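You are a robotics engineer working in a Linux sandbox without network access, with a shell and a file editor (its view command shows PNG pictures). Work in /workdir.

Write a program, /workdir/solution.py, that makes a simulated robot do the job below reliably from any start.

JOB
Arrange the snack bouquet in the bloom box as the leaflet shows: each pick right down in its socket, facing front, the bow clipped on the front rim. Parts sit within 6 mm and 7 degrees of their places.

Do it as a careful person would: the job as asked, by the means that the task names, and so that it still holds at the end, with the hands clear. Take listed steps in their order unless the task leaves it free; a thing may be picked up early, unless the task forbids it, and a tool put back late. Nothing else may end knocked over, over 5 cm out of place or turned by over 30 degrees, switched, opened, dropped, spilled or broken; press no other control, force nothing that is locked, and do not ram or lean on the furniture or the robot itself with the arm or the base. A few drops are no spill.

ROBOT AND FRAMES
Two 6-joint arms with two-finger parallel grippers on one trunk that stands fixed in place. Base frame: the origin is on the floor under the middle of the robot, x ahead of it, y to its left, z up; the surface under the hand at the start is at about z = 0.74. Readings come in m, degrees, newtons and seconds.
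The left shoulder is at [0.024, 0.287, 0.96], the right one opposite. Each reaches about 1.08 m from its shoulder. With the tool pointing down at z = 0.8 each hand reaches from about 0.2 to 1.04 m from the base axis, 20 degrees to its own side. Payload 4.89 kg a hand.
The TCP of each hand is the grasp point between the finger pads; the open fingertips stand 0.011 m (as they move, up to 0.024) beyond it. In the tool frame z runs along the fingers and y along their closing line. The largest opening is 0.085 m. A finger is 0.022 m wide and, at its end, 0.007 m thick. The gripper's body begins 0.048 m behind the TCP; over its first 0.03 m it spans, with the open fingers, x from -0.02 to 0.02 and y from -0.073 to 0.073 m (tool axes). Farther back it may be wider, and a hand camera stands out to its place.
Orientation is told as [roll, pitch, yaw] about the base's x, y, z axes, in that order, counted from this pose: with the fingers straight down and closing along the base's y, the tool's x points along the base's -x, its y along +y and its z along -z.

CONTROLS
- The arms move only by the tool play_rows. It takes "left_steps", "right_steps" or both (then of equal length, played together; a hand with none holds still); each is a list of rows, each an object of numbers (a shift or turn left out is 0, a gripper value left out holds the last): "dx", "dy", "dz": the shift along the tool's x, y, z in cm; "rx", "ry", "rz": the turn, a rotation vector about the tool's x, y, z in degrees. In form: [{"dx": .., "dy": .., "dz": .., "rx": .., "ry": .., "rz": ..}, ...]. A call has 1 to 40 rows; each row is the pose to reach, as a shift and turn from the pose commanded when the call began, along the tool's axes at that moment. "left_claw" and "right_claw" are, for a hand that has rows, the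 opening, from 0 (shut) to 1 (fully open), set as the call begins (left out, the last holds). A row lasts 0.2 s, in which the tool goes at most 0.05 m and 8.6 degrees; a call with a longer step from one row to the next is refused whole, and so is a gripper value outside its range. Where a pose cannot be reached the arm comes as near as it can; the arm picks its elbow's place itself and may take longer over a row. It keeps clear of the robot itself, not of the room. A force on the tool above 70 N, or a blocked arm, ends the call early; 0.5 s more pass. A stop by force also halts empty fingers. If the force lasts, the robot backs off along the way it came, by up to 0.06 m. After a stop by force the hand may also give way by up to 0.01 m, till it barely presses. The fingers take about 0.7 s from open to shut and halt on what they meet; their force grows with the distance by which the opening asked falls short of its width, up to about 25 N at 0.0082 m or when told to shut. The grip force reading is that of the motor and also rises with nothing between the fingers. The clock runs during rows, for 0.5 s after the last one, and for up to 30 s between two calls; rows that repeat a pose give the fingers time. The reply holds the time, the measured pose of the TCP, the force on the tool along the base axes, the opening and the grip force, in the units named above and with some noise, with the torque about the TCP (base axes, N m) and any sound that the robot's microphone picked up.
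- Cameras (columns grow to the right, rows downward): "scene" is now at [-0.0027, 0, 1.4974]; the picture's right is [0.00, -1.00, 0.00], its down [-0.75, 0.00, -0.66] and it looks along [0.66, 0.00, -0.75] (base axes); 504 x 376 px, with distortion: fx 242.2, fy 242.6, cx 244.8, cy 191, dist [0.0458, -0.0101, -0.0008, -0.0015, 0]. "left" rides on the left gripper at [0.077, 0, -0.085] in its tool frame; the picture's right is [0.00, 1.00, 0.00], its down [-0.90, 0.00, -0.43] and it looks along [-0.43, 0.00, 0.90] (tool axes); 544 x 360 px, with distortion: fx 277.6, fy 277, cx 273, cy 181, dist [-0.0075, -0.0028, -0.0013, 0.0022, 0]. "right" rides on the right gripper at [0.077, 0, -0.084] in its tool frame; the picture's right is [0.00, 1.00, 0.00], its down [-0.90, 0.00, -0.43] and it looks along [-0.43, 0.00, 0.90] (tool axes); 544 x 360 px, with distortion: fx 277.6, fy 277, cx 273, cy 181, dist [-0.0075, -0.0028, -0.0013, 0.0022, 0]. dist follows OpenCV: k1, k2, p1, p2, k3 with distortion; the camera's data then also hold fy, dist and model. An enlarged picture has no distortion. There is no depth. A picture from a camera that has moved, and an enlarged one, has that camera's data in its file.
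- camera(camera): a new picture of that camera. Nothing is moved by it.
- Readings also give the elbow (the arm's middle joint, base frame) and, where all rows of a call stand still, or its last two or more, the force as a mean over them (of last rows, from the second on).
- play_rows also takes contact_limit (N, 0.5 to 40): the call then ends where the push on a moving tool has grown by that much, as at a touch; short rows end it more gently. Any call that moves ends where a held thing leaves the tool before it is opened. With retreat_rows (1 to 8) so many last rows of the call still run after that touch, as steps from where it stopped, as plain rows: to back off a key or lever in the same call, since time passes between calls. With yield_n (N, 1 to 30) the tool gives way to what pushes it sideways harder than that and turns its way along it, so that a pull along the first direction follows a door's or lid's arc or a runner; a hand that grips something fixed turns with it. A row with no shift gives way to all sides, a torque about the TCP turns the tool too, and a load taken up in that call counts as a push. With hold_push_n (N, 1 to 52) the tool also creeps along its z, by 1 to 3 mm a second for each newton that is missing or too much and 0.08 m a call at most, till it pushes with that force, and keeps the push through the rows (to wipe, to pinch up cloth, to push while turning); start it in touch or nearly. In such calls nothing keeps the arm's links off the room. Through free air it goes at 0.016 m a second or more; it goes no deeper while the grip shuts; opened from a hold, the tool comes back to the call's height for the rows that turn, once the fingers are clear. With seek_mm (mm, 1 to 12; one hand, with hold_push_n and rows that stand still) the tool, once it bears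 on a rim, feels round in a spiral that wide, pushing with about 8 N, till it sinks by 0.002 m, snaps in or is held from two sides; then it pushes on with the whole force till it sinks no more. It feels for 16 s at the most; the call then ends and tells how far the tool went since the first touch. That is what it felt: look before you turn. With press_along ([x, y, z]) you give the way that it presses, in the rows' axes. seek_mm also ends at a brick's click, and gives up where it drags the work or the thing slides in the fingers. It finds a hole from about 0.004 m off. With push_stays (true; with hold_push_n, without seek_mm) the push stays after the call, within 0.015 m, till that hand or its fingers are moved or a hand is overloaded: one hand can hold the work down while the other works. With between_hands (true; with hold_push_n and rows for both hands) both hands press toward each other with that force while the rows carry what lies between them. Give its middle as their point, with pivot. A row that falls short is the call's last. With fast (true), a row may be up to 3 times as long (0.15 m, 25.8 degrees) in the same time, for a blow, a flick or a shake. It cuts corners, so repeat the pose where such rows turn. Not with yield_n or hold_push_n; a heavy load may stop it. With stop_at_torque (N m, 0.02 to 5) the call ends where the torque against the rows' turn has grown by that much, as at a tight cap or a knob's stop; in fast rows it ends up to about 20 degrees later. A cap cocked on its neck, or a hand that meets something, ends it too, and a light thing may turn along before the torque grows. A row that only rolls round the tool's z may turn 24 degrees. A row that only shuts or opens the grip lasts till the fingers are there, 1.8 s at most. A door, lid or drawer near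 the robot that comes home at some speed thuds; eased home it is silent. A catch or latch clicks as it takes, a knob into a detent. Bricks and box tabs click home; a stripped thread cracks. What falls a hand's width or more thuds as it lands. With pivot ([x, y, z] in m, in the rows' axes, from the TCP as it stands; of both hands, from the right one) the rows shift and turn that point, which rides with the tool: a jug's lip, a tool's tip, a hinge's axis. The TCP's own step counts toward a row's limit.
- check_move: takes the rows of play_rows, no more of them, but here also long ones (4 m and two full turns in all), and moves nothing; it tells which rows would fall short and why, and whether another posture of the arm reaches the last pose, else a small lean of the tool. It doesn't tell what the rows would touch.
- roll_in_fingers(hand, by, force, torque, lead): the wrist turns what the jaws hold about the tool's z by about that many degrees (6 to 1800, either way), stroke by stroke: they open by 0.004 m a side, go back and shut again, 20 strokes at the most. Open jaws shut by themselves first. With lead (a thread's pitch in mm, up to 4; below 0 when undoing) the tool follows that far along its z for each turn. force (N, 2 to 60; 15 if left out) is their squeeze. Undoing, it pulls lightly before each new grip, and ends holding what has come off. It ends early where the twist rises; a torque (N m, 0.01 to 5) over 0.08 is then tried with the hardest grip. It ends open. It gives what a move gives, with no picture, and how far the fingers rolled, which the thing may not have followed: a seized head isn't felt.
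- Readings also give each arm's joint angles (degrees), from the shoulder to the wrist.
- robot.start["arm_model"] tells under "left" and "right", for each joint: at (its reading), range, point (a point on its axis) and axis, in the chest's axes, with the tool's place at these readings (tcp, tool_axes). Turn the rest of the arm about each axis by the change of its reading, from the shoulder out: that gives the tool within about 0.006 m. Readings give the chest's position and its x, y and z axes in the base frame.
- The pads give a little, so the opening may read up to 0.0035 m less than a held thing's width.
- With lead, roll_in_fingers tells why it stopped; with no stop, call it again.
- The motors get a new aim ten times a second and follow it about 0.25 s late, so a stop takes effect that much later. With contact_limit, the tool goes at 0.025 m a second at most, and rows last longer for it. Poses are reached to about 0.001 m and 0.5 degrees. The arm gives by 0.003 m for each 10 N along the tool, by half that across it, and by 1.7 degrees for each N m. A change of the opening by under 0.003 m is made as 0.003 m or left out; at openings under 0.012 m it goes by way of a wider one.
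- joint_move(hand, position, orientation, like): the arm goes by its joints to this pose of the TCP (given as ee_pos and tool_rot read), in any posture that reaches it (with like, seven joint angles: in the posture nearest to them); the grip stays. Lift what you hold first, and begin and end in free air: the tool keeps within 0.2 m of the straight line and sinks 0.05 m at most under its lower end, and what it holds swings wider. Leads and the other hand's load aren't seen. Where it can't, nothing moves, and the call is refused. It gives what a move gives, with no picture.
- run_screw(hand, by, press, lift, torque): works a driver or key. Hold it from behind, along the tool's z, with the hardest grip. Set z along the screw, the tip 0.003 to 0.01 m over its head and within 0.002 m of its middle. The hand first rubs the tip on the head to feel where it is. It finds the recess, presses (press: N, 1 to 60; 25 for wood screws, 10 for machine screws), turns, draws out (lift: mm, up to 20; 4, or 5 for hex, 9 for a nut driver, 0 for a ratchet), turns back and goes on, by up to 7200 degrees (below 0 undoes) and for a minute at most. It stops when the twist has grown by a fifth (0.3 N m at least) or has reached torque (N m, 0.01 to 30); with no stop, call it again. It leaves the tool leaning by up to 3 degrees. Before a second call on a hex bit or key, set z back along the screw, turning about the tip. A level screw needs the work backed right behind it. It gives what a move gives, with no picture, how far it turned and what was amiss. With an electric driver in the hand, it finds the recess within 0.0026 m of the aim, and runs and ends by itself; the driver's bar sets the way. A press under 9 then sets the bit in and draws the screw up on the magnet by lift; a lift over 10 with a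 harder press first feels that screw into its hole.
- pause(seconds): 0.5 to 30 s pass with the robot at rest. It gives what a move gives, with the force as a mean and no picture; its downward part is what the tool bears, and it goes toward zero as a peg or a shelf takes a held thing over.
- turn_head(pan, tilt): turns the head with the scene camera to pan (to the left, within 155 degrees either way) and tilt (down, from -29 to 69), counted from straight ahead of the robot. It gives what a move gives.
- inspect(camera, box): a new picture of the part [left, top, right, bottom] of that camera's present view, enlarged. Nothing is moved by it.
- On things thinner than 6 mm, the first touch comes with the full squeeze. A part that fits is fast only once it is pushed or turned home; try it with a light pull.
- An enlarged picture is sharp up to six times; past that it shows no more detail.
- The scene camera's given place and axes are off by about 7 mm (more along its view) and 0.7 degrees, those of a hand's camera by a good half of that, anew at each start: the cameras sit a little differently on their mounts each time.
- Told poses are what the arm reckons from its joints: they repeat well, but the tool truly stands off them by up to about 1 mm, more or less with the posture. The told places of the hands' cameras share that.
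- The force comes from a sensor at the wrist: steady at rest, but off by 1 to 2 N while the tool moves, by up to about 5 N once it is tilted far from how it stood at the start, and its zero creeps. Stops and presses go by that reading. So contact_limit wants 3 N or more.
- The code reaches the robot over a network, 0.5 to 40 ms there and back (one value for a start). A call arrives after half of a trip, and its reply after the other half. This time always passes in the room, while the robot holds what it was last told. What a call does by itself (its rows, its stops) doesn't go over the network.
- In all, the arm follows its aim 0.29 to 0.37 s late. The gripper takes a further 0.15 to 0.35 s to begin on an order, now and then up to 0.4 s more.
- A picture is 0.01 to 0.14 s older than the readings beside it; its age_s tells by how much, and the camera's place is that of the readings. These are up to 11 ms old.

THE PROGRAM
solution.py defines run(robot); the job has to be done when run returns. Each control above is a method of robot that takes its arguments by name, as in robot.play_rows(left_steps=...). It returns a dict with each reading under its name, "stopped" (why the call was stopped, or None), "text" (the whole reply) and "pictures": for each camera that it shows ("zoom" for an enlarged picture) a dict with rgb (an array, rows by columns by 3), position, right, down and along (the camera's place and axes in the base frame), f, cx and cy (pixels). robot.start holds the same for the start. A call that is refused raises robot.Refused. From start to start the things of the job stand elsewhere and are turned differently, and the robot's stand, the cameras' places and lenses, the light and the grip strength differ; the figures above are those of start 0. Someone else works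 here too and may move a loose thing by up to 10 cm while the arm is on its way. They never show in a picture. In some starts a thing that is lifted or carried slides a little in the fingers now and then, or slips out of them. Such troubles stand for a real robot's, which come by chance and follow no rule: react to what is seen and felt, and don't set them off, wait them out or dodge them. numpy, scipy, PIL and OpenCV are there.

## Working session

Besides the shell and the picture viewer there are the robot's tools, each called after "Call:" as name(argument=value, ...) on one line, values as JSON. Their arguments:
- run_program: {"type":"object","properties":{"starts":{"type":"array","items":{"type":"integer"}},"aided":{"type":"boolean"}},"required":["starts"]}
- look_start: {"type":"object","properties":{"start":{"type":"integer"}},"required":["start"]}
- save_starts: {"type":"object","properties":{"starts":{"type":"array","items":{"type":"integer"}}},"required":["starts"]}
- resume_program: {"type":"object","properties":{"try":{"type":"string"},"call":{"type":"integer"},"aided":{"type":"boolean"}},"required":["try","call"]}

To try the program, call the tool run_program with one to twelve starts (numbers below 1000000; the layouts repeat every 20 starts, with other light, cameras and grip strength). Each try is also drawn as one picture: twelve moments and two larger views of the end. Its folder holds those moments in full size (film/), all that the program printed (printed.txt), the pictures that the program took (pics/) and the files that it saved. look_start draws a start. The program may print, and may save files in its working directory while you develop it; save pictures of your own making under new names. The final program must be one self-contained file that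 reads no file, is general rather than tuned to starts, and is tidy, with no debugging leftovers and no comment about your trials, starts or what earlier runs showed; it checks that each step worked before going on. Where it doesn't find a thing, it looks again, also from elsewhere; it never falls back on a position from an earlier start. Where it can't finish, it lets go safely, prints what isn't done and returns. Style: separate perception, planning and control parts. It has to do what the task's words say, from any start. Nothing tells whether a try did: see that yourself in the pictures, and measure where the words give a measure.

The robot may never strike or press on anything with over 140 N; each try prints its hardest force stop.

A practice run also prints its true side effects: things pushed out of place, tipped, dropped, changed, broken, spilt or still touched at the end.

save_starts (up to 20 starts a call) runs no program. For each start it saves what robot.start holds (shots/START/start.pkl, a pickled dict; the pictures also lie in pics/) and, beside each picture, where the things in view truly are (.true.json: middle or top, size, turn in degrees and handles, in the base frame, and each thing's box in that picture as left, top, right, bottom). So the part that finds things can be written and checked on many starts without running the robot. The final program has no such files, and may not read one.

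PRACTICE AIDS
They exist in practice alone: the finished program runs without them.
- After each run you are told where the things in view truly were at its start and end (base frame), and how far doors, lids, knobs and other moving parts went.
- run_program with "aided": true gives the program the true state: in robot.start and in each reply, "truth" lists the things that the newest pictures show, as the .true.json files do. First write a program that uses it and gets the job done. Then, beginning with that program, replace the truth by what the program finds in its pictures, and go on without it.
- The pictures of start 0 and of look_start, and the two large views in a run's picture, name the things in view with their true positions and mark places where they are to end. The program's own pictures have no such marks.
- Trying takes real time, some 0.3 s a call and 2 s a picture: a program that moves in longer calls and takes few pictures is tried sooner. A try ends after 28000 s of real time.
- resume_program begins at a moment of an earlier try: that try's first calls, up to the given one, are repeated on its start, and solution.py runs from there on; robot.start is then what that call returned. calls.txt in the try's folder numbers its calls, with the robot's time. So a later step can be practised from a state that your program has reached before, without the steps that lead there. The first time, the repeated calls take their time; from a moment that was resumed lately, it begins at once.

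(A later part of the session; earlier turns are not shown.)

```bash
cd /workdir && wc -l src/*.py dev/*.py && cat build.sh && cat src/10_geometry.py src/20_models.py
```

```text
   171 src/10_geometry.py
   247 src/20_models.py
   414 src/30_perception.py
   372 src/40_planning.py
   699 src/50_control.py
    37 dev/_res.py
    50 dev/ba.py
    42 dev/base.py
    20 dev/chroma.py
    16 dev/cls.py
   105 dev/collect.py
     6 dev/ed.py
    18 dev/exp_bow.py
    17 dev/exp_probe.py
    27 dev/fitbox.py
    15 dev/gauges.py
    57 dev/geo.py
    36 dev/geofit.py
   101 dev/hooks.py
    21 dev/inject.py
    42 dev/kin.py
    85 dev/lib.py
    37 dev/main_bow.py
    12 dev/main_loose.py
     7 dev/main_survey.py
     6 dev/main_try.py
    29 dev/mkres.py
    28 dev/rectp.py
    32 dev/static.py
    13 dev/t_bow.py
    20 dev/t_feas.py
    15 dev/t_held.py
    30 dev/t_loose.py
    16 dev/t_plan.py
    27 dev/t_pres.py
    16 dev/v.py
    11 dev/v_held.py
  2897 total
#!/bin/bash
# build.sh [dev main file]: without argument the final program
cd /workdir
if [ -z "$1" ]; then cat src/*.py > solution.py; else cat src/*.py dev/hooks.py dev/$1.py > solution.py; fi
python3 -m pyflakes solution.py 2>/dev/null; python3 -c "import ast;ast.parse(open('solution.py').read())"; wc -l solution.py
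"""Arrange the snack bouquet in the bloom box, in the order that the leaflet gives.

The file has five parts: geometry, models, perception, planning and control.
Lengths are in metres, angles in degrees and poses are 4 x 4 matrices, unless said otherwise.
"""
import contextlib
import copy
import itertools
from dataclasses import dataclass

import cv2
import numpy as np
from scipy.sparse.csgraph import dijkstra
from scipy.spatial.transform import Rotation

MM = 0.001

# ======================================================================================
# Geometry
# ======================================================================================

CORNERS = np.array(list(itertools.product((-1, 1), repeat=3)), float)


def pose(position=(0, 0, 0), axes=np.eye(3)):
    T = np.eye(4)
    T[:3, :3], T[:3, 3] = axes, position
    return T


def shift(x=0.0, y=0.0, z=0.0):
    return pose((x, y, z))


def twist(v):
    """Pose(s) from a shift and a rotation vector in radians."""
    v = np.asarray(v, float)
    T = np.tile(np.eye(4), v.shape[:-1] + (1, 1))
    T[..., :3, :3] = Rotation.from_rotvec(v[..., 3:].reshape(-1, 3)).as_matrix().reshape(v.shape[:-1] + (3, 3))
    T[..., :3, 3] = v[..., :3]
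    return T


def turn(axis, angle):
    """Pose(s) turned about the x, y or z axis."""
    return twist(np.multiply.outer(np.radians(angle), np.eye(6)[3 + "xyz".index(axis)]))


def untwist(T):
    return np.concatenate([T[..., :3, 3], Rotation.from_matrix(T[..., :3, :3]).as_rotvec()], -1)


def inv(T):
    return np.linalg.inv(T)


def apply(T, points):
    return np.asarray(points, float) @ np.swapaxes(T[..., :3, :3], -1, -2) + (
        T[:3, 3] if T.ndim == 2 else T[..., None, :3, 3])


def unit(v):
    return v / np.maximum(np.linalg.norm(v, axis=-1, keepdims=True), 1e-12)


def apart(A, B):
    """Distance and angle between two poses."""
    d = untwist(inv(A) @ B)
    return np.linalg.norm(d[..., :3], axis=-1), np.degrees(np.linalg.norm(d[..., 3:], axis=-1))


def between(A, B, step=0.01, angle=3.0, most=39):
    """Poses on the straight way from A (left out) to B."""
    length, swing = apart(A, B)
    n = min(int(np.ceil(max(length / step, swing / angle, 1))), most)
    return A @ twist(untwist(inv(A) @ B) * np.linspace(1 / n, 1, n)[:, None])


class Solids:
    """Cuboids, each with a pose, half sizes and the name of its colour."""

    def __init__(self, poses=(), halves=(), colours=()):
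        self.poses = np.asarray(poses, float).reshape(-1, 4, 4)
        self.halves = np.asarray(halves, float).reshape(-1, 3)
        self.colours = np.asarray(colours, dtype="U8")

    def __len__(self):
        return len(self.halves)

    def __add__(self, other):
        return Solids(np.concatenate([self.poses, other.poses]), np.concatenate([self.halves, other.halves]),
                      np.concatenate([self.colours, other.colours]))

    def __getitem__(self, index):
        return Solids(self.poses[index], self.halves[index], self.colours[index])

    def at(self, T):
        return Solids(T @ self.poses, self.halves, self.colours)

    def only(self, *colours):
        return self[np.isin(self.colours, colours)]

    def grown(self, by):
        return Solids(self.poses, self.halves + by, self.colours)

    def blank(self):
        return Solids(self.poses, self.halves, [""] * len(self))

    def corners(self):
        return apply(self.poses, CORNERS * self.halves[:, None]).reshape(-1, 3)

    def distance(self, points):
        """Distance from each point to the nearest cuboid."""
        nearest = np.full(len(points), np.inf)
        for T, half in zip(self.poses, self.halves):
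            beyond = np.maximum(np.abs((points - T[:3, 3]) @ T[:3, :3]) - half, 0)
            nearest = np.minimum(nearest, np.linalg.norm(beyond, axis=1))
        return nearest

    def hits(self, origin, ends):
        """Where each ray first enters each cuboid, as a share of the way to its end (inf if it misses)."""
        axes = self.poses[:, :3, :3]
        start = np.einsum("ni,nij->nj", origin - self.poses[:, :3, 3], axes)[:, None]
        way = (ends - origin) @ axes
        way[np.abs(way) < 1e-12] = 1e-12
        a, b = (-self.halves[:, None] - start) / way, (self.halves[:, None] - start) / way
        enter, leave = np.minimum(a, b).max(2), np.maximum(a, b).min(2)
        return np.where((enter < leave) & (enter > 0), enter, np.inf)

    def hide(self, origin, points):
        return (self.hits(origin, points) < 1).any(0)


def join(parts):
    return sum(parts, Solids())


def block(x, y, z, colour=""):
    """A cuboid from its spans in millimetres; a single number spans that far to both sides."""
    spans = np.array([sorted(s) if np.ndim(s) else (-s, s) for s in (x, y, z)], float) * MM
    return Solids(pose(spans.mean(1)), (spans[:, 1] - spans[:, 0]) / 2, [colour])


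def disc(radius, y, z, colour):
    """An octagon about the y axis, at the height z (millimetres)."""
    return join(block(radius, y, 0.414 * radius, colour).at(shift(z=z * MM) @ turn("y", a))
                for a in (0, 45, 90, 135))


def gaps(poses, halves, fixed, limit):
    """Least gap, up to limit, from moving cuboids (states x cuboids) to fixed ones, for each state.

    Thick moving cuboids are an arm's links, and count as rounded.
    """
    least = np.full(len(poses), float(limit))
    radius = np.where(halves.min(1) > 0.035, halves.min(1), 0)
    reach = np.einsum("smij,mj->smi", np.abs(poses[..., :3, :3]), halves) + limit
    low, high = poses[..., :3, 3] - reach, poses[..., :3, 3] + reach
    size = np.einsum("nij,nj->ni", np.abs(fixed.poses[:, :3, :3]), fixed.halves)
    fixed_low, fixed_high = fixed.poses[:, :3, 3] - size, fixed.poses[:, :3, 3] + size
    m, n = np.nonzero(((low.min(0)[:, None] < fixed_high) & (high.max(0)[:, None] > fixed_low)).all(2))
    s, k = np.nonzero(((low[:, m] < fixed_high[n]) & (high[:, m] > fixed_low[n])).all(2))
    if len(s):
        A, B = poses[s, m[k]], fixed.poses[n[k]]
        a, b = np.swapaxes(A[:, :3, :3], 1, 2), np.swapaxes(B[:, :3, :3], 1, 2)
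        axes = np.concatenate([a, b, unit(np.cross(a[:, :, None], b[:, None]).reshape(-1, 9, 3))], 1)
        spread = (np.abs(axes @ A[:, :3, :3]) @ (halves - radius[:, None])[m[k], :, None] + radius[m[k], None, None]
                  + np.abs(axes @ B[:, :3, :3]) @ fixed.halves[n[k], :, None])
        gap = (np.abs(axes @ (A - B)[:, :3, 3:]) - spread)[..., 0]
        np.minimum.at(least, s, np.where(axes.any(2), gap, -np.inf).max(1))
    return least


# ======================================================================================
# Models: the things of the job and the robot (their figures are in millimetres)
# ======================================================================================

TABLE = 0.74


def spots(x, y, z):
    return np.array(list(itertools.product(np.atleast_1d(x), np.atleast_1d(y), np.atleast_1d(z))), float) * MM


def ring(x, y, z):
    """Points round a level rectangle."""
    along = np.linspace(-0.8, 0.8, 5)
    return np.concatenate([spots(x * along, (-y, y), z), spots((-x, x), y * along, z)])


def circle(radius, y, z, count=8):
    """Points round the y axis, at the height z."""
    return apply(shift(z=z * MM) @ turn("y", np.arange(count) * 360 / count), spots(radius, y, 0))[:, 0]


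def border(x, low, high):
    """Points round an upright card."""
    return np.vstack([spots((-x, x), -2, np.linspace(low, high, 7)[1:-1]), spots((-x / 2, x / 2), -2, (low, high))])


@dataclass(frozen=True, eq=False)
class Model:
    name: str
    solids: Solids
    pattern: list      # of (colour or colours from the front and the back, whether it is wanted there, points)


@dataclass(frozen=True, eq=False)
class Part(Model):
    head: np.ndarray   # points in the head
    foot: np.ndarray   # points in what goes into the seat
    signs: list        # the entries of a pattern that tell whether the part stands in a seat
    hold: np.ndarray   # the point that comes between the pads
    thickness: float   # in the grip
    opening: float     # of the fingers on their way to it
    way_in: tuple      # poses in the seat's frame: well clear of it, just over it, and halfway in


@dataclass(frozen=True, eq=False)
class Pick(Part):
    """A pick's origin is its tip; z runs to its head and its front looks along -y."""
    colour: str        # of the stick
    bare: float        # length of the stick below the head


def make_pick(name, colour, body, front, marks, bare, stick, hold, thickness, opening):
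    """A stick runs on behind the head; against yellow its edges can't be told, so there it is left out."""
    solids = block(3.5, 1.2, (0, 2), colour) + block(4, 1.5, (2, bare if front == "yellow" else stick), colour) + body
    shaft, both = np.linspace(4, bare - 4, 6), (colour, colour)
    spine = (front, colour), True, spots(0, 0, np.linspace(bare + 5, stick - 6, 6))
    pattern = [(both, True, spots((-1.5, 1.5), 0, shaft)), (both, False, spots((-8, 8), 0, shaft)),
               (both, False, spots((-2, 2), 0, (-5, -8, -11))), spine] + marks
    signs = [(both, True, spots(0, 0, np.linspace(31, bare - 3, 6))), spine]
    return Pick(name, solids, pattern, marks[0][2], spots(0, 0, np.linspace(0, bare, 8)), signs,
                np.array([0, *hold]) * MM, thickness * MM, opening * MM, (shift(z=0.05), shift(z=0.037), shift(z=0.014)),
                colour, bare * MM)


def make_daisy(name, petals):
    marks = [((petals, petals), True, circle(13, -8, 70, 12)[np.arange(12) != 3]), (("edge", "edge"), True, circle(16, -9, 70)),
             (("pollen", "stem"), True, spots((-1, 1), -7, 70)), ((petals, "stem"), True, spots((-6, 6), -4, 70))]
    return make_pick(name, "stem", disc(21, (-14.5, -1.5), 70, ""), petals, marks, 49, 73, (-4, 73), 7, 30)


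def make_card(name, body, front, inside, outline, *figures):
    return make_pick(name, "stick", body, front, [((front, "plain"), True, inside), (("edge", "edge"), True, outline)], *figures)


def make_packet(name, half, low, high, colours, *figures):
    marks = [(colours, True, spots(np.array([-0.75, 0.75]) * half, -6, np.linspace(low + 6, high - 6, 7))),
             (("edge", "edge"), True, border(half - 1, low, high) - (0, 4 * MM, 0))]
    return make_pick(name, "stick", block(half, (-12.5, -1.5), (low, high)), colours[0], marks, low, *figures)


PINK_DAISY, WHITE_DAISY = make_daisy("pink daisy", "petal"), make_daisy("white daisy", "plain")
OWL = make_card("owl", block(17.5, (-2.5, -1.5), (50, 144)), "ink", spots((-8, 8), -2, (57, 70, 84, 103, 133)),
                border(14.5, 50, 142), 50, 113, (-2, 133), 1, 24)
GREETING = make_card("greeting", disc(29.5, (-2.5, -1.5), 103, ""), "blue", spots((-16, 16), -2, (90, 103, 116)),
                     circle(28.5, -2, 103, 14), 73, 115, (-0.5, 117), 4, 22)
MONEY = make_card("money", block(32.5, (-2.5, -1.5), (84, 236)), "note", spots((-20, 20), -2, (100, 140, 180, 220)),
                  border(32.5, 84, 236), 84, 198, (-2, 217), 1, 32)
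COCONUT = make_packet("coconut", 19, 57, 162, ("wrapper", "wrapper"), 128, (-5.5, 137), 14, 28)
WAFER = make_packet("wafer", 32, 68, 185, ("yellow", "yellow"), 148, (-7, 172), 11, 28)


def make_bow():
    """The bow's origin lies in its clip's slot, where the rim ends up."""
    loops = [(shift(z=-17 * MM) @ turn("y", side * angle), length)
             for angle, length in ((27, 18), (72, 28), (108, 26)) for side in (-1, 1)]
    solids = (block(9, (-3.5, -1.8), (-26, 0), "clip") + block(9, (1.8, 3.7), (-16, 0), "clip")
              + block(9, (-3.5, 3.7), (0, 2.2), "clip") + join(block(5, (-14, -5.3), (0, length)).at(T) for T, length in loops))
    ends, beyond = (np.vstack([apply(T, spots((-3, 3), -10, length + more)) for T, length in loops]) for more in (-2.5, 4))
    pattern = [("clip", True, ends), ("clip", True, spots((-8, 8), 2.7, (-15, 1.2))), ("clip", True, spots((-8, 8), -2.6, (-25, 1.2))),
               ("clip", False, beyond[4:]), ("clip", False, np.vstack([spots((-7, 7), 8, 6), spots((-20, 20), -9, 3), spots(0, -9, -31)])),
               (("edge", "clip"), True, circle(5, -15, -17)), (("yellow", "edge"), False, spots((-4, 4), 3.7, (-10, -5)))]
    head = spots((-20, -8, 0, 8, 20), -10, (-17, -11))
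    return Part("bow", solids, pattern, head, spots((-8, 8), (-2, 3), (-16, -8, 0)), [("clip", True, head)],
                np.array([0, -4, -19]) * MM, 55 * MM, 72 * MM,
                (shift(0, -0.02, 0.021), shift(0, 0.0007, 0.02), shift(0, 0.0007, 0.004)))


BOW = make_bow()


def socket_at(x, row, lean):
    return shift(x * MM, (26 * row - 39) * MM, 37.7 * MM) @ turn("y", np.sign(x) * lean)


# The leaflet's steps: which pick goes where in the box, whose front looks along -y.
LEAFLET = [
    [(PINK_DAISY, socket_at(-58, 0, 20)), (WHITE_DAISY, socket_at(-20, 0, 6)),
     (WHITE_DAISY, socket_at(20, 0, 6)), (PINK_DAISY, socket_at(58, 0, 20))],
    [(OWL, socket_at(-45, 1, 16)), (GREETING, socket_at(0, 1, 0)), (OWL, socket_at(45, 1, 16))],
    [(WAFER, socket_at(-24, 2, 9)), (WAFER, socket_at(24, 2, 9)),
     (COCONUT, socket_at(-66, 2, 24)), (COCONUT, socket_at(66, 2, 24))],
    [(MONEY, socket_at(-46, 3, 18)), (MONEY, socket_at(0, 3, 0)), (MONEY, socket_at(46, 3, 18))],
    [(BOW, shift(0, -54.5 * MM, 68 * MM))],
]
SOCKETS = [seat for step in LEAFLET[:-1] for _, seat in step]
BOX = Model(
    "bloom box",
    join(block(95, (53 * s, 56 * s), (36, 68), "box") + block((92 * s, 95 * s), 53, (36, 68), "box") for s in (-1, 1))
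    + block(95, 56, (1, 35.9), "box") + block(95.3, 56.3, (0, 9)) + block(92, 53, (35, 36))
    + join(block(6.35, 3.7, (-4, 27.8), "socket").at(seat) for seat in SOCKETS),
    [("box", True, ring(93.5, 54.5, 60)), ("box", False, ring(70, 35, 66)), ("box", False, ring(112, 73, 0)),
     ("holder", True, np.concatenate([apply(seat, spots(0, 0, (16, 24))) for seat in SOCKETS]))])


def make_rack(name, columns):
    """A rack, and what stands in it from front to back in its left and right column."""
    places = [(kind, shift(x * MM, (60 * row - 90) * MM, (60.5 if kind is BOW else 16) * MM))
              for x, column in zip((-48, 48), columns) for row, kind in enumerate(column)]
    sockets = [seat for kind, seat in places if kind is not BOW]
    solids = block(84.2, 111.3, (0, 14), "wood") + join(block(6.3, 3.7, (-3, 18.5), "holder").at(s) for s in sockets)
    solids += join(block(15, 1.5, (-44, 0)).at(seat) for kind, seat in places if kind is BOW)
    pattern = [("wood", True, np.concatenate([ring(75, 102, 14), spots((-20, 20), (-60, 0, 60), 14)])),
               ("wood", False, ring(97, 124, 7)),
               ("wood", False, np.concatenate([apply(seat, spots(0, 0, (4, 14))) for seat in sockets]))]
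    return Model(name, solids, pattern), places


RACKS = [make_rack("flower rack", [(BOW, WHITE_DAISY, PINK_DAISY, OWL), (PINK_DAISY, WHITE_DAISY, GREETING, OWL)]),
         make_rack("snack rack", [(COCONUT, WAFER, MONEY, MONEY), (COCONUT, WAFER, MONEY)])]

FULL_GAP = 0.085
NUMB = 5 * MM  # the margin round the wrist, its camera and the links, whose touches are not felt
DOWN = turn("y", 180)
CAMERA = shift(0.0775, 0, -0.085) @ turn("y", -25.6) @ turn("z", 90)


def fingertip(gap):
    """How far the fingertips stand beyond the TCP."""
    return (np.sqrt(57.15 ** 2 - (gap / MM / 2 - 5) ** 2) - 32) * MM


def link(start, end, width, thickness):
    """A bar between two points of the tool's y-z plane."""
    dy, dz = np.subtract(end, start)
    bar = block(width, thickness, (0, np.hypot(dy, dz) + thickness))
    return bar.at(shift(0, start[0] * MM, start[1] * MM) @ turn("x", np.degrees(np.arctan2(-dy, dz))))


def gripper(gap):
    pad, tip = gap / MM / 2, fingertip(gap) / MM
    knuckle = np.interp(pad, (0, 15, 42.5), (56, 61, 65)), np.interp(pad, (0, 15, 42.5), (-62, -69, -85))
    finger = (block(11, (pad, pad + 7), (tip - 8, tip)) + block(11, (pad, pad + 11), (tip - 22, tip - 8))
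              + block(12, (pad, pad + 15), (tip - 48, tip - 22)) + link(knuckle, (pad + 22, tip - 46), 14, 7)
              + link((12.7, -77), (pad + 7.7, tip - 46), 19.5, 6) + link((31, -88), knuckle, 14, 8))
    numb = (block(42, 42, (-304, -76)) + block((-55, -30), 18, (-121, -84))
            + block((66, 100), 15, (-116, -82)) + block((37, 70), 8, (-130, -100)))
    return finger + finger.at(turn("z", 180)) + block(20, 44, (-101, -48)) + numb.grown(NUMB)


class Arm:
    """The kinematics of one arm."""
    UPPER, LOWER, INSET, WRIST, HAND = 0.425, 0.392, 0.134, 0.1, 0.242
    LOW, HIGH = np.array([-120, -45, 14, -50, 20, -171]), np.array([120, 105, 156, 215, 160, 171])

    def __init__(self, side):
        self.sign = 1 if side == "left" else -1
        self.base = shift(0.06, 0.42 * self.sign, 0.96)
        inward = -self.sign
        self.links = (block(62, (70 * inward, 205 * inward), (-62, 487)) + block(42, (-35 * inward, 49 * inward), (-50, 434))
                      + block(42, (-56 * inward, 168 * inward), 42) + block((-52, 152), 42, 42)).grown(NUMB)

    def frames(self, q):
        """Poses of the four links and of the tool."""
        q, g = np.moveaxis(q, -1, 0), self.sign
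        upper = self.base @ turn("z", -g * q[0]) @ turn("y", q[1])
        lower = upper @ shift(z=self.UPPER) @ turn("y", q[2])
        first = lower @ shift(z=self.LOWER) @ turn("y", -q[3])
        second = first @ shift(y=-g * self.INSET)
        tool = second @ shift(self.WRIST) @ turn("x", g * (q[4] - 90)) @ turn("z", g * q[5]) @ DOWN @ shift(z=self.HAND)
        return np.stack([upper, lower, first, second, tool], -3)

    def tool(self, q):
        return self.frames(q)[..., -1, :, :]

    def joints(self, T):
        """Joint angles for tool poses, elbow up; nan where they are out of reach."""
        g, x, z = self.sign, T[..., :3, 0], T[..., :3, 2]
        wrist = T[..., :3, 3] - self.HAND * z - self.base[:3, 3]
        with np.errstate(invalid="ignore"):
            heading = (np.arctan2(wrist[..., 1], wrist[..., 0])
                       + g * np.arcsin(self.INSET / np.hypot(wrist[..., 0], wrist[..., 1])))
            c, s = np.cos(heading), np.sin(heading)
            pitch = np.arctan2(-z[..., 0] * c - z[..., 1] * s, -z[..., 2])
            w = np.stack([np.cos(pitch) * c, np.cos(pitch) * s, -np.sin(pitch)], -1)
            wrist = wrist - self.WRIST * w
            u, v = wrist[..., 0] * c + wrist[..., 1] * s, wrist[..., 2]
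            elbow = np.arccos((u * u + v * v - self.UPPER ** 2 - self.LOWER ** 2) / (2 * self.UPPER * self.LOWER))
            shoulder = np.arctan2(u, v) - np.arctan2(self.LOWER * np.sin(elbow), self.UPPER + self.LOWER * np.cos(elbow))
            sway = np.arccos(g * (z[..., 0] * s - z[..., 1] * c))
            roll = np.arctan2(g * (x * np.cross(z, w)).sum(-1), -(x * w).sum(-1))
        return np.degrees(np.stack([-g * heading, shoulder, elbow, shoulder + elbow - pitch, sway, roll], -1))

    def allows(self, q):
        return ((q >= self.LOW) & (q <= self.HIGH)).all(-1)


class Thing:
    """A model at its place: on the table, or riding on a carrier (a rack, the box or a hand)."""

    def __init__(self, model, local, carrier=None):
        self.model, self.local, self.carrier = model, local, carrier
        self.misses = 0       # how often the fingers have missed it, or it has missed its seat
        self.pinched = False  # it is held in a way that does not take it to its seat
        self.home = False     # it is right down in its seat

    @property
    def pose(self):
        return self.local if self.carrier is None else self.carrier.pose @ self.local

    def solids(self):
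        return self.model.solids.at(self.pose)

    def pass_to(self, carrier):
        self.local, self.carrier = self.pose if carrier is None else inv(carrier.pose) @ self.pose, carrier
```

```bash
cd /workdir && cat src/30_perception.py | head -420
```

```text
# ======================================================================================
# Perception
# ======================================================================================

# Each colour is one or more ranges: middle hue, its spread, least and most saturation, least and most brightness.
COLOURS = {
    "socket": [(203, 36, 0.16, 9, 0, 9)], "holder": [(228, 50, 0.16, 9, 0, 9)], "stem": [(248, 22, 0.3, 9, 0, 9)],
    "yellow": [(272, 12, 0.6, 9, 0, 9)], "pollen": [(280, 18, 0.3, 9, 0.2, 9)], "stick": [(287, 10, 0.25, 1.1, 0.15, 9)],
    "wood": [(306, 15, 0.22, 1.0, 0.1, 9)], "box": [(12, 34, 0.11, 0.6, 0.1, 9)], "petal": [(27, 24, 0.35, 9, 0.1, 9)],
    "note": [(35, 45, 0.07, 0.6, 0.2, 9)], "clip": [(56, 20, 0.4, 9, 0, 9)], "blue": [(147, 30, 0.25, 9, 0.1, 9)],
    "wrapper": [(60, 45, 0.055, 9, 0.15, 9), (200, 40, 0.07, 0.4, 0.4, 9)], "plain": [(0, 999, 0, 0.16, 0.35, 9)],
    "ink": [(0, 999, 0, 0.3, 0, 0.55), (115, 50, 0.15, 9, 0, 9)],
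}
LEVEL = np.array([1, 1, 0, 0, 0, 1.0])
RANDOM = np.random.default_rng(0)


def spread_of(distance, angle):
    return np.concatenate([np.broadcast_to(distance, 3), np.radians(np.broadcast_to(angle, 3))])


def ramp(value, zero, one):
    return np.clip((value - zero) / (one - zero + 1e-9), 0, 1)


def sample(image, pixels):
    """The image at pixels (rows x columns x 2), and 0 outside it."""
    return np.concatenate([cv2.remap(image, part.astype(np.float32), None, cv2.INTER_LINEAR)
                           for part in np.array_split(pixels, 1 + len(pixels) // 30000)])


def white_of(rgb):
    """The colour that the brighter grey parts of a picture have, or None."""
    pixels = cv2.blur(rgb, (3, 3))[::3, ::3].reshape(-1, 3) + 8.0
    grey = pixels[(np.abs(np.log(pixels / pixels[:, 1:2])).max(1) < 0.22) & (pixels[:, 1] > 70) & (pixels.max(1) < 258)]
    if len(grey) < 0.1 * len(pixels):
        return None
    return np.median(grey[grey[:, 1] >= np.percentile(grey[:, 1], 40)], 0)


class Camera:
    """What is learnt about a camera: how it sits on its mount, and its colour cast."""

    def __init__(self):
        self.mount, self.casts = np.eye(4), []

    def balanced(self, rgb):
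        white = white_of(rgb)
        if white is not None:
            self.casts.append(white / white[1])
        cast = np.median(self.casts, 0) if self.casts else np.ones(3)
        return ((rgb + 8.0) / cast / (190 if white is None else white[1])).astype(np.float32)


class View:
    """An undistorted picture, with the camera's pose and the solids that may stand in its way."""

    def __init__(self, picture, camera, known, slack=0.4 * MM):
        axes = Rotation.from_matrix(np.column_stack([picture[k] for k in ("right", "down", "along")])).as_matrix()
        self.told, self.camera, self.known, self.slack = pose(picture["position"], axes), camera, known, slack
        self.f, self.centre = picture["f"], np.array([picture["cx"], picture["cy"]])
        self.image = cv2.GaussianBlur(camera.balanced(picture["rgb"]), (0, 0), 0.8)
        red, blue = (np.log(self.image[..., k] / self.image[..., 1]) for k in (0, 2))
        self.hue, self.saturation = np.degrees(np.arctan2(blue, red)), np.hypot(red, blue)
        self.maps = {}
        self.free = self.outside(known)

    @property
    def pose(self):
        return self.told @ self.camera.mount

    def pixels(self, local):
        """Where points of the camera's frame show."""
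        return np.clip(self.f * local[..., :2] / np.maximum(local[..., 2:], 1e-4) + self.centre, -9e3, 9e3)

    def project(self, points):
        return self.pixels(apply(inv(self.pose), points))

    def outside(self, solids):
        """A map that is 1 where none of the solids shows."""
        free = np.ones(self.hue.shape, np.float32)
        for corners in apply(inv(self.pose) @ solids.poses, CORNERS * solids.halves[:, None]):
            if corners[:, 2].min() > 0.004:
                cv2.fillConvexPoly(free, cv2.convexHull(np.round(self.pixels(corners)).astype(np.int32)), 0)
        return free

    def masked(self, solids):
        """This view, with the parts left out where the solids show."""
        view = copy.copy(self)
        view.free, view.maps = self.free * self.outside(solids), {}
        return view

    def colour(self, name):
        """A map from 0 to 1 of a colour, or of the nearness of an edge."""
        if name == "edge" and name not in self.maps:
            smooth = cv2.GaussianBlur(np.log(self.image), (0, 0), 0.8)
            steep = np.hypot(*np.gradient(smooth, axis=(0, 1))).max(2)
            self.maps[name] = cv2.dilate(ramp(steep, 0.012, 0.024), np.ones((3, 3)))
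        if name not in self.maps:
            brightness = self.image.max(2)
            self.maps[name] = np.max([
                ramp(np.abs((self.hue - hue + 180) % 360 - 180), spread, 0.55 * spread)
                * ramp(self.saturation, 0.8 * least - 1e-3, 1.2 * least) * ramp(self.saturation, 1.15 * most, 0.85 * most)
                * ramp(brightness, 0.8 * dark, 1.2 * dark) * ramp(brightness, 1.2 * bright, 0.8 * bright)
                for hue, spread, least, most, dark, bright in COLOURS[name]], 0)
        return self.maps[name].astype(np.float32, copy=False)

    def evidence(self, name, blur):
        """Two channels, blurred by so many pixels: the colour where the view is free, and where it is free."""
        key = name, int(np.ceil(blur))
        if key not in self.maps:
            self.maps[key] = cv2.GaussianBlur(np.dstack([self.colour(name) * self.free, self.free]), (0, 0), key[1])
        return self.maps[key]


def sides(colours, T):
    """The colours of a pattern's entry, each with how far a camera that has the model at T can see it."""
    if isinstance(colours, str):
        return [(colours, np.ones(T.shape[:-2]))]
    front = (T[..., :3, 1] * unit(T[..., :3, 3])).sum(-1)
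    return [(name, ramp(sign * front, 0.1, 0.3)) for name, sign in zip(colours, (1, -1))]


def likeness(views, pattern, poses, blur):
    """From 0 to 1, how well the pictures show the pattern at each of the poses."""
    if len(poses) > 20000:
        return np.concatenate([likeness(views, pattern, part, blur) for part in np.array_split(poses, 1 + len(poses) // 20000)])
    cameras = [(inv(view.pose) @ poses).astype(np.float32) for view in views]
    score = np.ones(len(poses))
    for colours, wanted, points in pattern:
        total = 0
        for view, T in zip(views, cameras):
            pixels, width = view.pixels(apply(T, points)), blur * view.f / max(np.median(T[:, 2, 3]), 0.1)
            for name, weight in sides(colours, T):
                total = total + weight * sample(view.evidence(name, width), pixels).sum(1).T
        found, seen = total
        doubt = 0.1 * len(points) * len(views)
        score *= 0.03 + 0.97 * ((found if wanted else seen - found) + (0.1 if wanted else 0.7) * doubt) / (seen + doubt)
    return score


def likeliest(views, pattern, poses, blur, count):
    return poses[np.argsort(-likeness(views, pattern, poses, blur))[:count]]


def search(views, pattern, guesses, spread, keep=24):
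    """The best pose and its likeness: the best guesses are shaken, by less and less."""
    blur = spread[0] / 2
    best, middle = likeliest(views, pattern, guesses, blur, keep), pose(pattern[0][2].mean(0))
    for scale in (1, 0.8, 0.6, 0.4, 0.25, 0.15):
        steps = RANDOM.normal(size=(len(best), 2400 // len(best), 6)) * spread * scale
        steps[:, 0] = 0
        tries = best[:, None] @ middle @ twist(steps) @ inv(middle)
        scores = likeness(views, pattern, tries.reshape(-1, 4, 4), blur * scale).reshape(tries.shape[:2])
        order = np.argsort(-scores.max(1))[:max(3, 2 * len(best) // 3)]
        best = tries[order, scores.argmax(1)[order]]
    return best[0], scores.max()


def edge_points(solids, step):
    """Points on the coloured cuboids' edges: place, direction, the normals of both faces, and the cuboid."""
    rows = []
    for index in np.flatnonzero(solids.colours != ""):
        T, half = solids.poses[index], solids.halves[index]
        for a, sign_b, sign_c in itertools.product(range(3), (-1, 1), (-1, 1)):
            b, c, n = (a + 1) % 3, (a + 2) % 3, int(np.clip(2 * half[a] / step, 1, 30))
            along, one, other = T[:3, a], sign_b * T[:3, b], sign_c * T[:3, c]
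            rows += [(T[:3, 3] + half[b] * one + half[c] * other + t * half[a] * along, along, one, other, index)
                     for t in (2 * np.arange(n) + 1) / n - 1]
    return [np.array(column) for column in zip(*rows)]


def outline(solids, edges, others, eye):
    """Those edge points that part their colour from another one, with the directions across the edge."""
    points, along, one, other, index = edges
    rays = points - eye
    turning = ((one * rays).sum(1) < 0) != ((other * rays).sum(1) < 0)
    across = unit(np.cross(along, rays))
    across *= np.sign((across * (one + other)).sum(1, keepdims=True))
    points, across, index = points[turning], across[turning], index[turning]
    inner, outer = solids.hits(eye, points - 0.1 * MM * across), solids.hits(eye, points + 1.2 * MM * across)
    ours = (inner.argmin(0) == index) & ((solids.colours[outer.argmin(0)] != solids.colours[index])
                                         | np.isinf(outer.min(0)))
    points, across, index = points[ours], across[ours], index[ours]
    seen = ~others.hide(eye, points)
    return points[seen], across[seen], solids.colours[index[seen]]


def match_edges(view, local, across, colours, reach):
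    """For outline points in the camera's frame: the edge's normal and its offset in pixels (nan if there is none)."""
    pixels = view.pixels(local)
    normals = unit(view.pixels(local + 1e-4 * across) - pixels)
    span = int(np.ceil(2 * reach)) + 8
    t = np.arange(-span, span + 1) / 2
    lines = pixels[:, None] + normals[:, None] * t[:, None]
    colour = np.zeros(lines.shape[:2])
    for name in set(colours):
        colour[colours == name] = sample(view.colour(name), lines[colours == name])
    profile = sample(view.image, lines)
    slope = np.linalg.norm(profile[:, 2:] - profile[:, :-2], axis=2)
    before, here, after = slope[:, 6:-8], slope[:, 7:-7], slope[:, 8:-6]
    n = here.shape[1]
    contrast = np.max([colour[:, k:k + n] for k in (3, 5)], 0) - np.mean([colour[:, k:k + n] for k in (14, 16)], 0)
    peak = (here >= before) & (here > after) & (contrast > 0.3) & (here > 0.008)
    score = peak * contrast * np.sqrt(here) * np.exp(-0.7 * (t[8:-8] / reach) ** 2)
    at = np.arange(len(local)), score.argmax(1)
    offset = t[8:-8][at[1]] + 0.25 * (before - after)[at] / np.minimum((before + after - 2 * here)[at], -1e-9)
    return normals, np.where(score[at] > 0, offset, np.nan)


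@dataclass
class Fit:
    pose: np.ndarray
    mount: np.ndarray    # correction of the camera's mount
    share: float         # of the visible outline that the pictures bear out
    count: int           # of the points that they bear out
    doubt: np.ndarray    # standard deviations of the pose


def fit(views, solids, guess, spread, reach, mount_spread=np.zeros(6), step=3 * MM):
    """Lay the solids' outline on the pictures' edges, looking for them within reach of the guess."""
    edges = edge_points(solids, step)
    sigma = np.concatenate([spread, mount_spread, np.repeat([view.slack for view in views], 3)])
    state = np.zeros(len(sigma))
    for width in np.geomspace(reach, 0.6 * MM, 7):
        T, normal, gradient = guess @ twist(sigma[:6] * state[:6]), np.eye(len(sigma)), -state
        visible = count = 0
        for k, view in enumerate(views):
            own = slice(12 + 3 * k, 15 + 3 * k)
            camera = inv(T) @ view.pose @ twist(sigma[6:12] * state[6:12]) @ pose(sigma[own] * state[own])
            points, across, colours = outline(solids, edges, view.known.at(inv(T)), camera[:3, 3])
            local = apply(inv(camera), points)
            pixels = view.pixels(local)
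            inside = ((pixels > 6) & (pixels < np.array(view.hue.shape[::-1]) - 7)).all(1)
            if not inside.any():
                continue
            points, local, colours = points[inside], local[inside], colours[inside]
            window = np.clip(width * view.f / np.median(local[:, 2]), 1.5, 40)
            normals, offset = match_edges(view, local, across[inside] @ camera[:3, :3], colours, 1.5 * window)
            pull = np.column_stack([normals, -(normals * local[:, :2]).sum(1) / local[:, 2]]) * view.f / local[:, 2:]
            turned = pull @ camera[:3, :3].T
            J = np.zeros((len(points), len(sigma)))
            J[:, :12], J[:, own] = np.hstack([turned, np.cross(points, turned), -pull, -np.cross(local, pull)]), -pull
            J *= sigma
            weight = np.nan_to_num(1 / (1 + (offset / window) ** 2) ** 2) / max(1.0, window / 3) ** 2
            normal += J.T @ (weight[:, None] * J)
            gradient = gradient + J.T @ (weight * np.nan_to_num(offset))
            visible, count = visible + len(points), count + int((np.abs(offset) < window).sum())
        state = state + np.linalg.solve(normal, gradient)
    doubt = sigma[:6] * np.sqrt(np.diag(np.linalg.inv(normal))[:6])
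    return Fit(guess @ twist(sigma[:6] * state[:6]), twist(sigma[6:12] * state[6:12]), count / max(visible, 1), count, doubt)


def on_table(xs, ys, heights=(0,)):
    return np.array(list(itertools.product(xs, ys, TABLE + np.asarray(heights))))


def around(place, radius, step, heights=(0,)):
    offsets = np.arange(-radius, radius + step / 2, step)
    return on_table(place[0] + offsets, place[1] + offsets, heights)


def placed(points, turns=np.eye(4)[None]):
    """Each of the poses in turns, shifted to each of the points."""
    T = np.repeat(turns[None], len(points), 0)
    T[..., :3, 3] += points[:, None]
    return T.reshape(-1, 4, 4)


def likely_points(views, pattern, points, blur, count):
    """The points at which a pattern that does not depend on the turn suits best."""
    return likeliest(views, pattern, placed(points), blur, count)[:, :3, 3]


def find_stand(views, model, load, places, headings=range(0, 360, 6)):
    """The pose and likeness of the box or a rack, with the given load, near one of the places."""
    plain_to_see = {BOW: "clip", WAFER: "yellow"}
    pattern = model.pattern + [(plain_to_see[part.model], True, apply(part.local, part.model.head)) for part in load
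                               if part.model in plain_to_see][:2]
    name, _, points = model.pattern[0]
    patch = apply(turn("z", np.arange(0, 360, 30)), spots((45, 70), 0, points[:, 2].mean() / MM)).reshape(-1, 3)
    guesses = placed(likely_points(views, [(name, True, patch)], places, 0.015, 1500), turn("z", headings))
    return search(views, pattern, guesses, spread_of(0.007, 4) * LEVEL, keep=40)


def find_bow(views, place, radius):
    """The pose and likeness of the bow near the place, whichever way up it lies."""
    blob = [("clip", True, spots((-4, 4), (-4, 4), (-3, 3))), ("clip", False, ring(36, 36, 0))]
    points = likely_points(views, blob, around(place, radius, 0.004, np.arange(0.01, 0.13, 0.006)), 0.005, 40)
    turns = (turn("z", np.arange(0, 360, 15))[:, None] @ turn("y", np.arange(-60, 91, 30))).reshape(-1, 1, 4, 4)
    found = [search(views, BOW.pattern, placed(points, (turns @ turn("x", tilts) @ shift(0, 0.007, 0.015)).reshape(-1, 4, 4)),
                    spread_of(0.002, 8), keep=48) for tilts in np.arange(-170, 180, 20).reshape(2, -1)]
    return max(found, key=lambda each: each[1])


def find_loose(views, kind, place, radius):
    """The pose and likeness of a pick that lies, leans or stands near the place: first its stick, then its head."""
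    thin = [(kind.colour, True, spots(0, 0, 0)), (kind.colour, False, ring(10, 10, 0)[::2])]
    points = likely_points(views, thin, around(place, radius, 0.003, np.arange(0.002, 0.11, 0.005)), 0.002, 1200)
    turns = turn("z", np.arange(0, 360, 8))[:, None] @ turn("x", np.arange(0, 136, 15)) @ shift(z=-0.6 * kind.bare)
    sticks = placed(points, turns.reshape(-1, 4, 4))
    sticks = sticks[apply(sticks, [(0, 0, 0), (0, 0, kind.hold[2])])[..., 2].min(1) > TABLE - 0.008]
    sticks = likeliest(views, [(kind.colour, True, kind.foot[2:-1])], sticks, 0.002, 30000)
    sticks = likeliest(views, kind.pattern[:3], sticks, 0.002, 3000)
    guesses = (sticks[:, None] @ turn("z", np.arange(0, 360, 45))).reshape(-1, 4, 4)
    return search(views, kind.pattern, guesses, spread_of(0.003, (4, 3, 10)), keep=48)


def find_standing(views, kind, sockets, screen):
    """The pose of a pick that stands in one of the sockets, right down or not; None if it doesn't show."""
    poses = (sockets[:, None] @ placed(spots(0, 0, np.arange(0, 17, 2)))).reshape(-1, 4, 4)
    best = likeliest(views, kind.signs + kind.pattern[4:], poses, 0.002, 1)[0]
    return best if presence(views, Thing(kind, best), screen) > 0.7 else None


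def find_held(views, part, tool, gap):
    """The pose of a part in the fingers, where it may have slid between the pads; None if it doesn't show."""
    pads, guesses = tool @ shift(z=fingertip(gap) - 0.012), part.pose[None]
    if part.pinched:  # the pads set its stick square, one way round or another
        closing = tool[:3, 1] @ part.pose[:3, :3]
        guesses = part.pose @ turn("z", np.degrees(np.arctan2(closing[1], closing[0])) + np.arange(0, 360, 90))
    slides = RANDOM.normal(size=(6000, 6)) * spread_of((0.009, 0.002, 0.009), (3, 12, 3)) * RANDOM.random((6000, 1))
    guesses = ((pads @ twist(slides) @ inv(pads))[:, None] @ guesses).reshape(-1, 4, 4)
    pattern = part.model.pattern if part.pinched or part.model is BOW else part.model.pattern[:3]
    searched, score = search(views, pattern, guesses, spread_of(0.002, (2, 2, 0)))

    def best_fit(starts, reach):
        fits = [fit(views, squeezed(part.model, gap), start, spread_of(0.003, (4, 4, 1)), reach, step=MM) for start in starts]
        return max(fits, key=lambda found: found.count * found.share * likeness(views, pattern, found.pose[None], MM)[0])

    if part.pinched:
        found = best_fit([searched], 0.003)
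        return None if score < 0.03 else found.pose if found.share > 0.55 else searched
    found = best_fit([searched, part.pose, shift(z=-0.005) @ part.pose], 0.003)
    found = best_fit(found.pose @ placed(spots(0, 0, (0, -4, 4, -8, 8))), 0.0015)
    return found.pose if found.share > 0.4 else None


def squeezed(kind, gap):
    """A part's solids in the grip: a daisy is pressed flat."""
    solids = kind.solids.at(np.eye(4)).grown(0)
    if kind in (PINK_DAISY, WHITE_DAISY) and abs(gap - kind.thickness) < 0.003:
        solids.poses[:, 1, 3] *= 0.5
        solids.halves[:, 1] *= 0.5
    return solids


def signs_of(part):
    return apply(part.pose, np.vstack([points for _, _, points in part.model.signs]))


def presence(views, part, screen):
    """How much of what should show of a part does show, from 0 to 1. What can't be seen counts in its favour."""
    leans = turn("y", np.arange(-4, 5))[:, None] @ turn("x", np.arange(-3, 4, 1.5))
    poses = part.pose @ leans.reshape(-1, 4, 4)
    found, seen = np.full(len(poses), 2.0), 2.0
    for view, (colours, _, points) in itertools.product(views, part.model.signs):
        pixels = view.project(apply(part.pose, points))
        clear = ((pixels > 0) & (pixels < view.hue.shape[::-1])).all(1)
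        clear &= ~(view.known + screen).hide(view.pose[:3, 3], apply(part.pose, points))
        for name, weight in sides(colours, inv(view.pose) @ part.pose):
            if name != "plain":
                found += weight * sample(view.colour(name), view.project(apply(poses, points))) @ clear
                seen += weight * clear.sum()
    return found.max() / seen


def surface_points(views):
    """Points of whatever has a texture, in the first view's frame, from pictures taken a little apart."""
    def detail(view):
        grey = np.log(view.image.mean(2))
        return grey - cv2.GaussianBlur(grey, (0, 0), 3)

    def lens(view):
        return np.array([[view.f, 0, view.centre[0]], [0, view.f, view.centre[1]], [0, 0, 1]])

    first, details = views[0], [detail(view) for view in views]
    nearness = np.linspace(1 / 1.1, 1 / 0.22, 110)
    costs = np.zeros((len(nearness),) + first.hue.shape, np.float32)
    for view, image in zip(views[1:], details[1:]):
        T = inv(view.pose) @ first.pose
        for cost, w in zip(costs, nearness):
            H = lens(view) @ (T[:3, :3] + np.outer(T[:3, 3], (0, 0, w))) @ inv(lens(first))
            seen = cv2.warpPerspective(image, H, image.shape[::-1], flags=cv2.INTER_LINEAR | cv2.WARP_INVERSE_MAP)
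            cost += cv2.blur((seen - details[0]) ** 2, (9, 9)) / (len(views) - 1)
    best, least, energy = costs.argmin(0), costs.min(0), cv2.blur(details[0] ** 2, (9, 9))
    costs[np.abs(np.arange(len(nearness))[:, None, None] - best) < 6] = np.inf
    sure = ((least < 0.3 * energy) & (costs.min(0) > 2.5 * least) & (best > 0) & (details[0] ** 2 > 0.5 * energy)
            & (energy > 0.02 ** 2) & (cv2.erode(first.free, np.ones((15, 15))) > 0))
    rows, columns = np.nonzero(sure)
    return np.column_stack([columns, rows, np.ones(len(rows))]) @ inv(lens(first)).T / nearness[best[sure], None]


def columns_under(points, cell=0.02):
    """Upright cuboids from the table up to the points, where enough of these lie together."""
    cells, index = np.unique(np.floor(points[:, :2] / cell), axis=0, return_inverse=True)
    columns = []
    for k in range(len(cells)):
        members = points[index.ravel() == k]
        if len(members) >= 10:
            low, high = np.percentile(members[:, :2], (5, 95), axis=0)
            top = np.sort(members[:, 2])[-6]
            columns.append(Solids(shift(*(low + high) / 2, (TABLE + top) / 2), (*(high - low) / 2, (top - TABLE) / 2), [""]))
    return join(columns).grown(0.004)


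def bare_places(views):
    """Places on the table near the robot with nothing round them, the barest first."""
    patch = apply(turn("z", np.arange(0, 360, 20)), spots((25, 55, 85, 110), 0, 0)).reshape(-1, 3)
    points = on_table(np.arange(0.3, 0.62, 0.04), np.arange(-0.24, 0.25, 0.04))
    score = likeness(views, [("plain", True, patch)], placed(points), 0.005)
    return points[np.argsort(0.3 * np.linalg.norm(points[:, :2] - (0.42, 0), axis=1) - score)[:12]]
```

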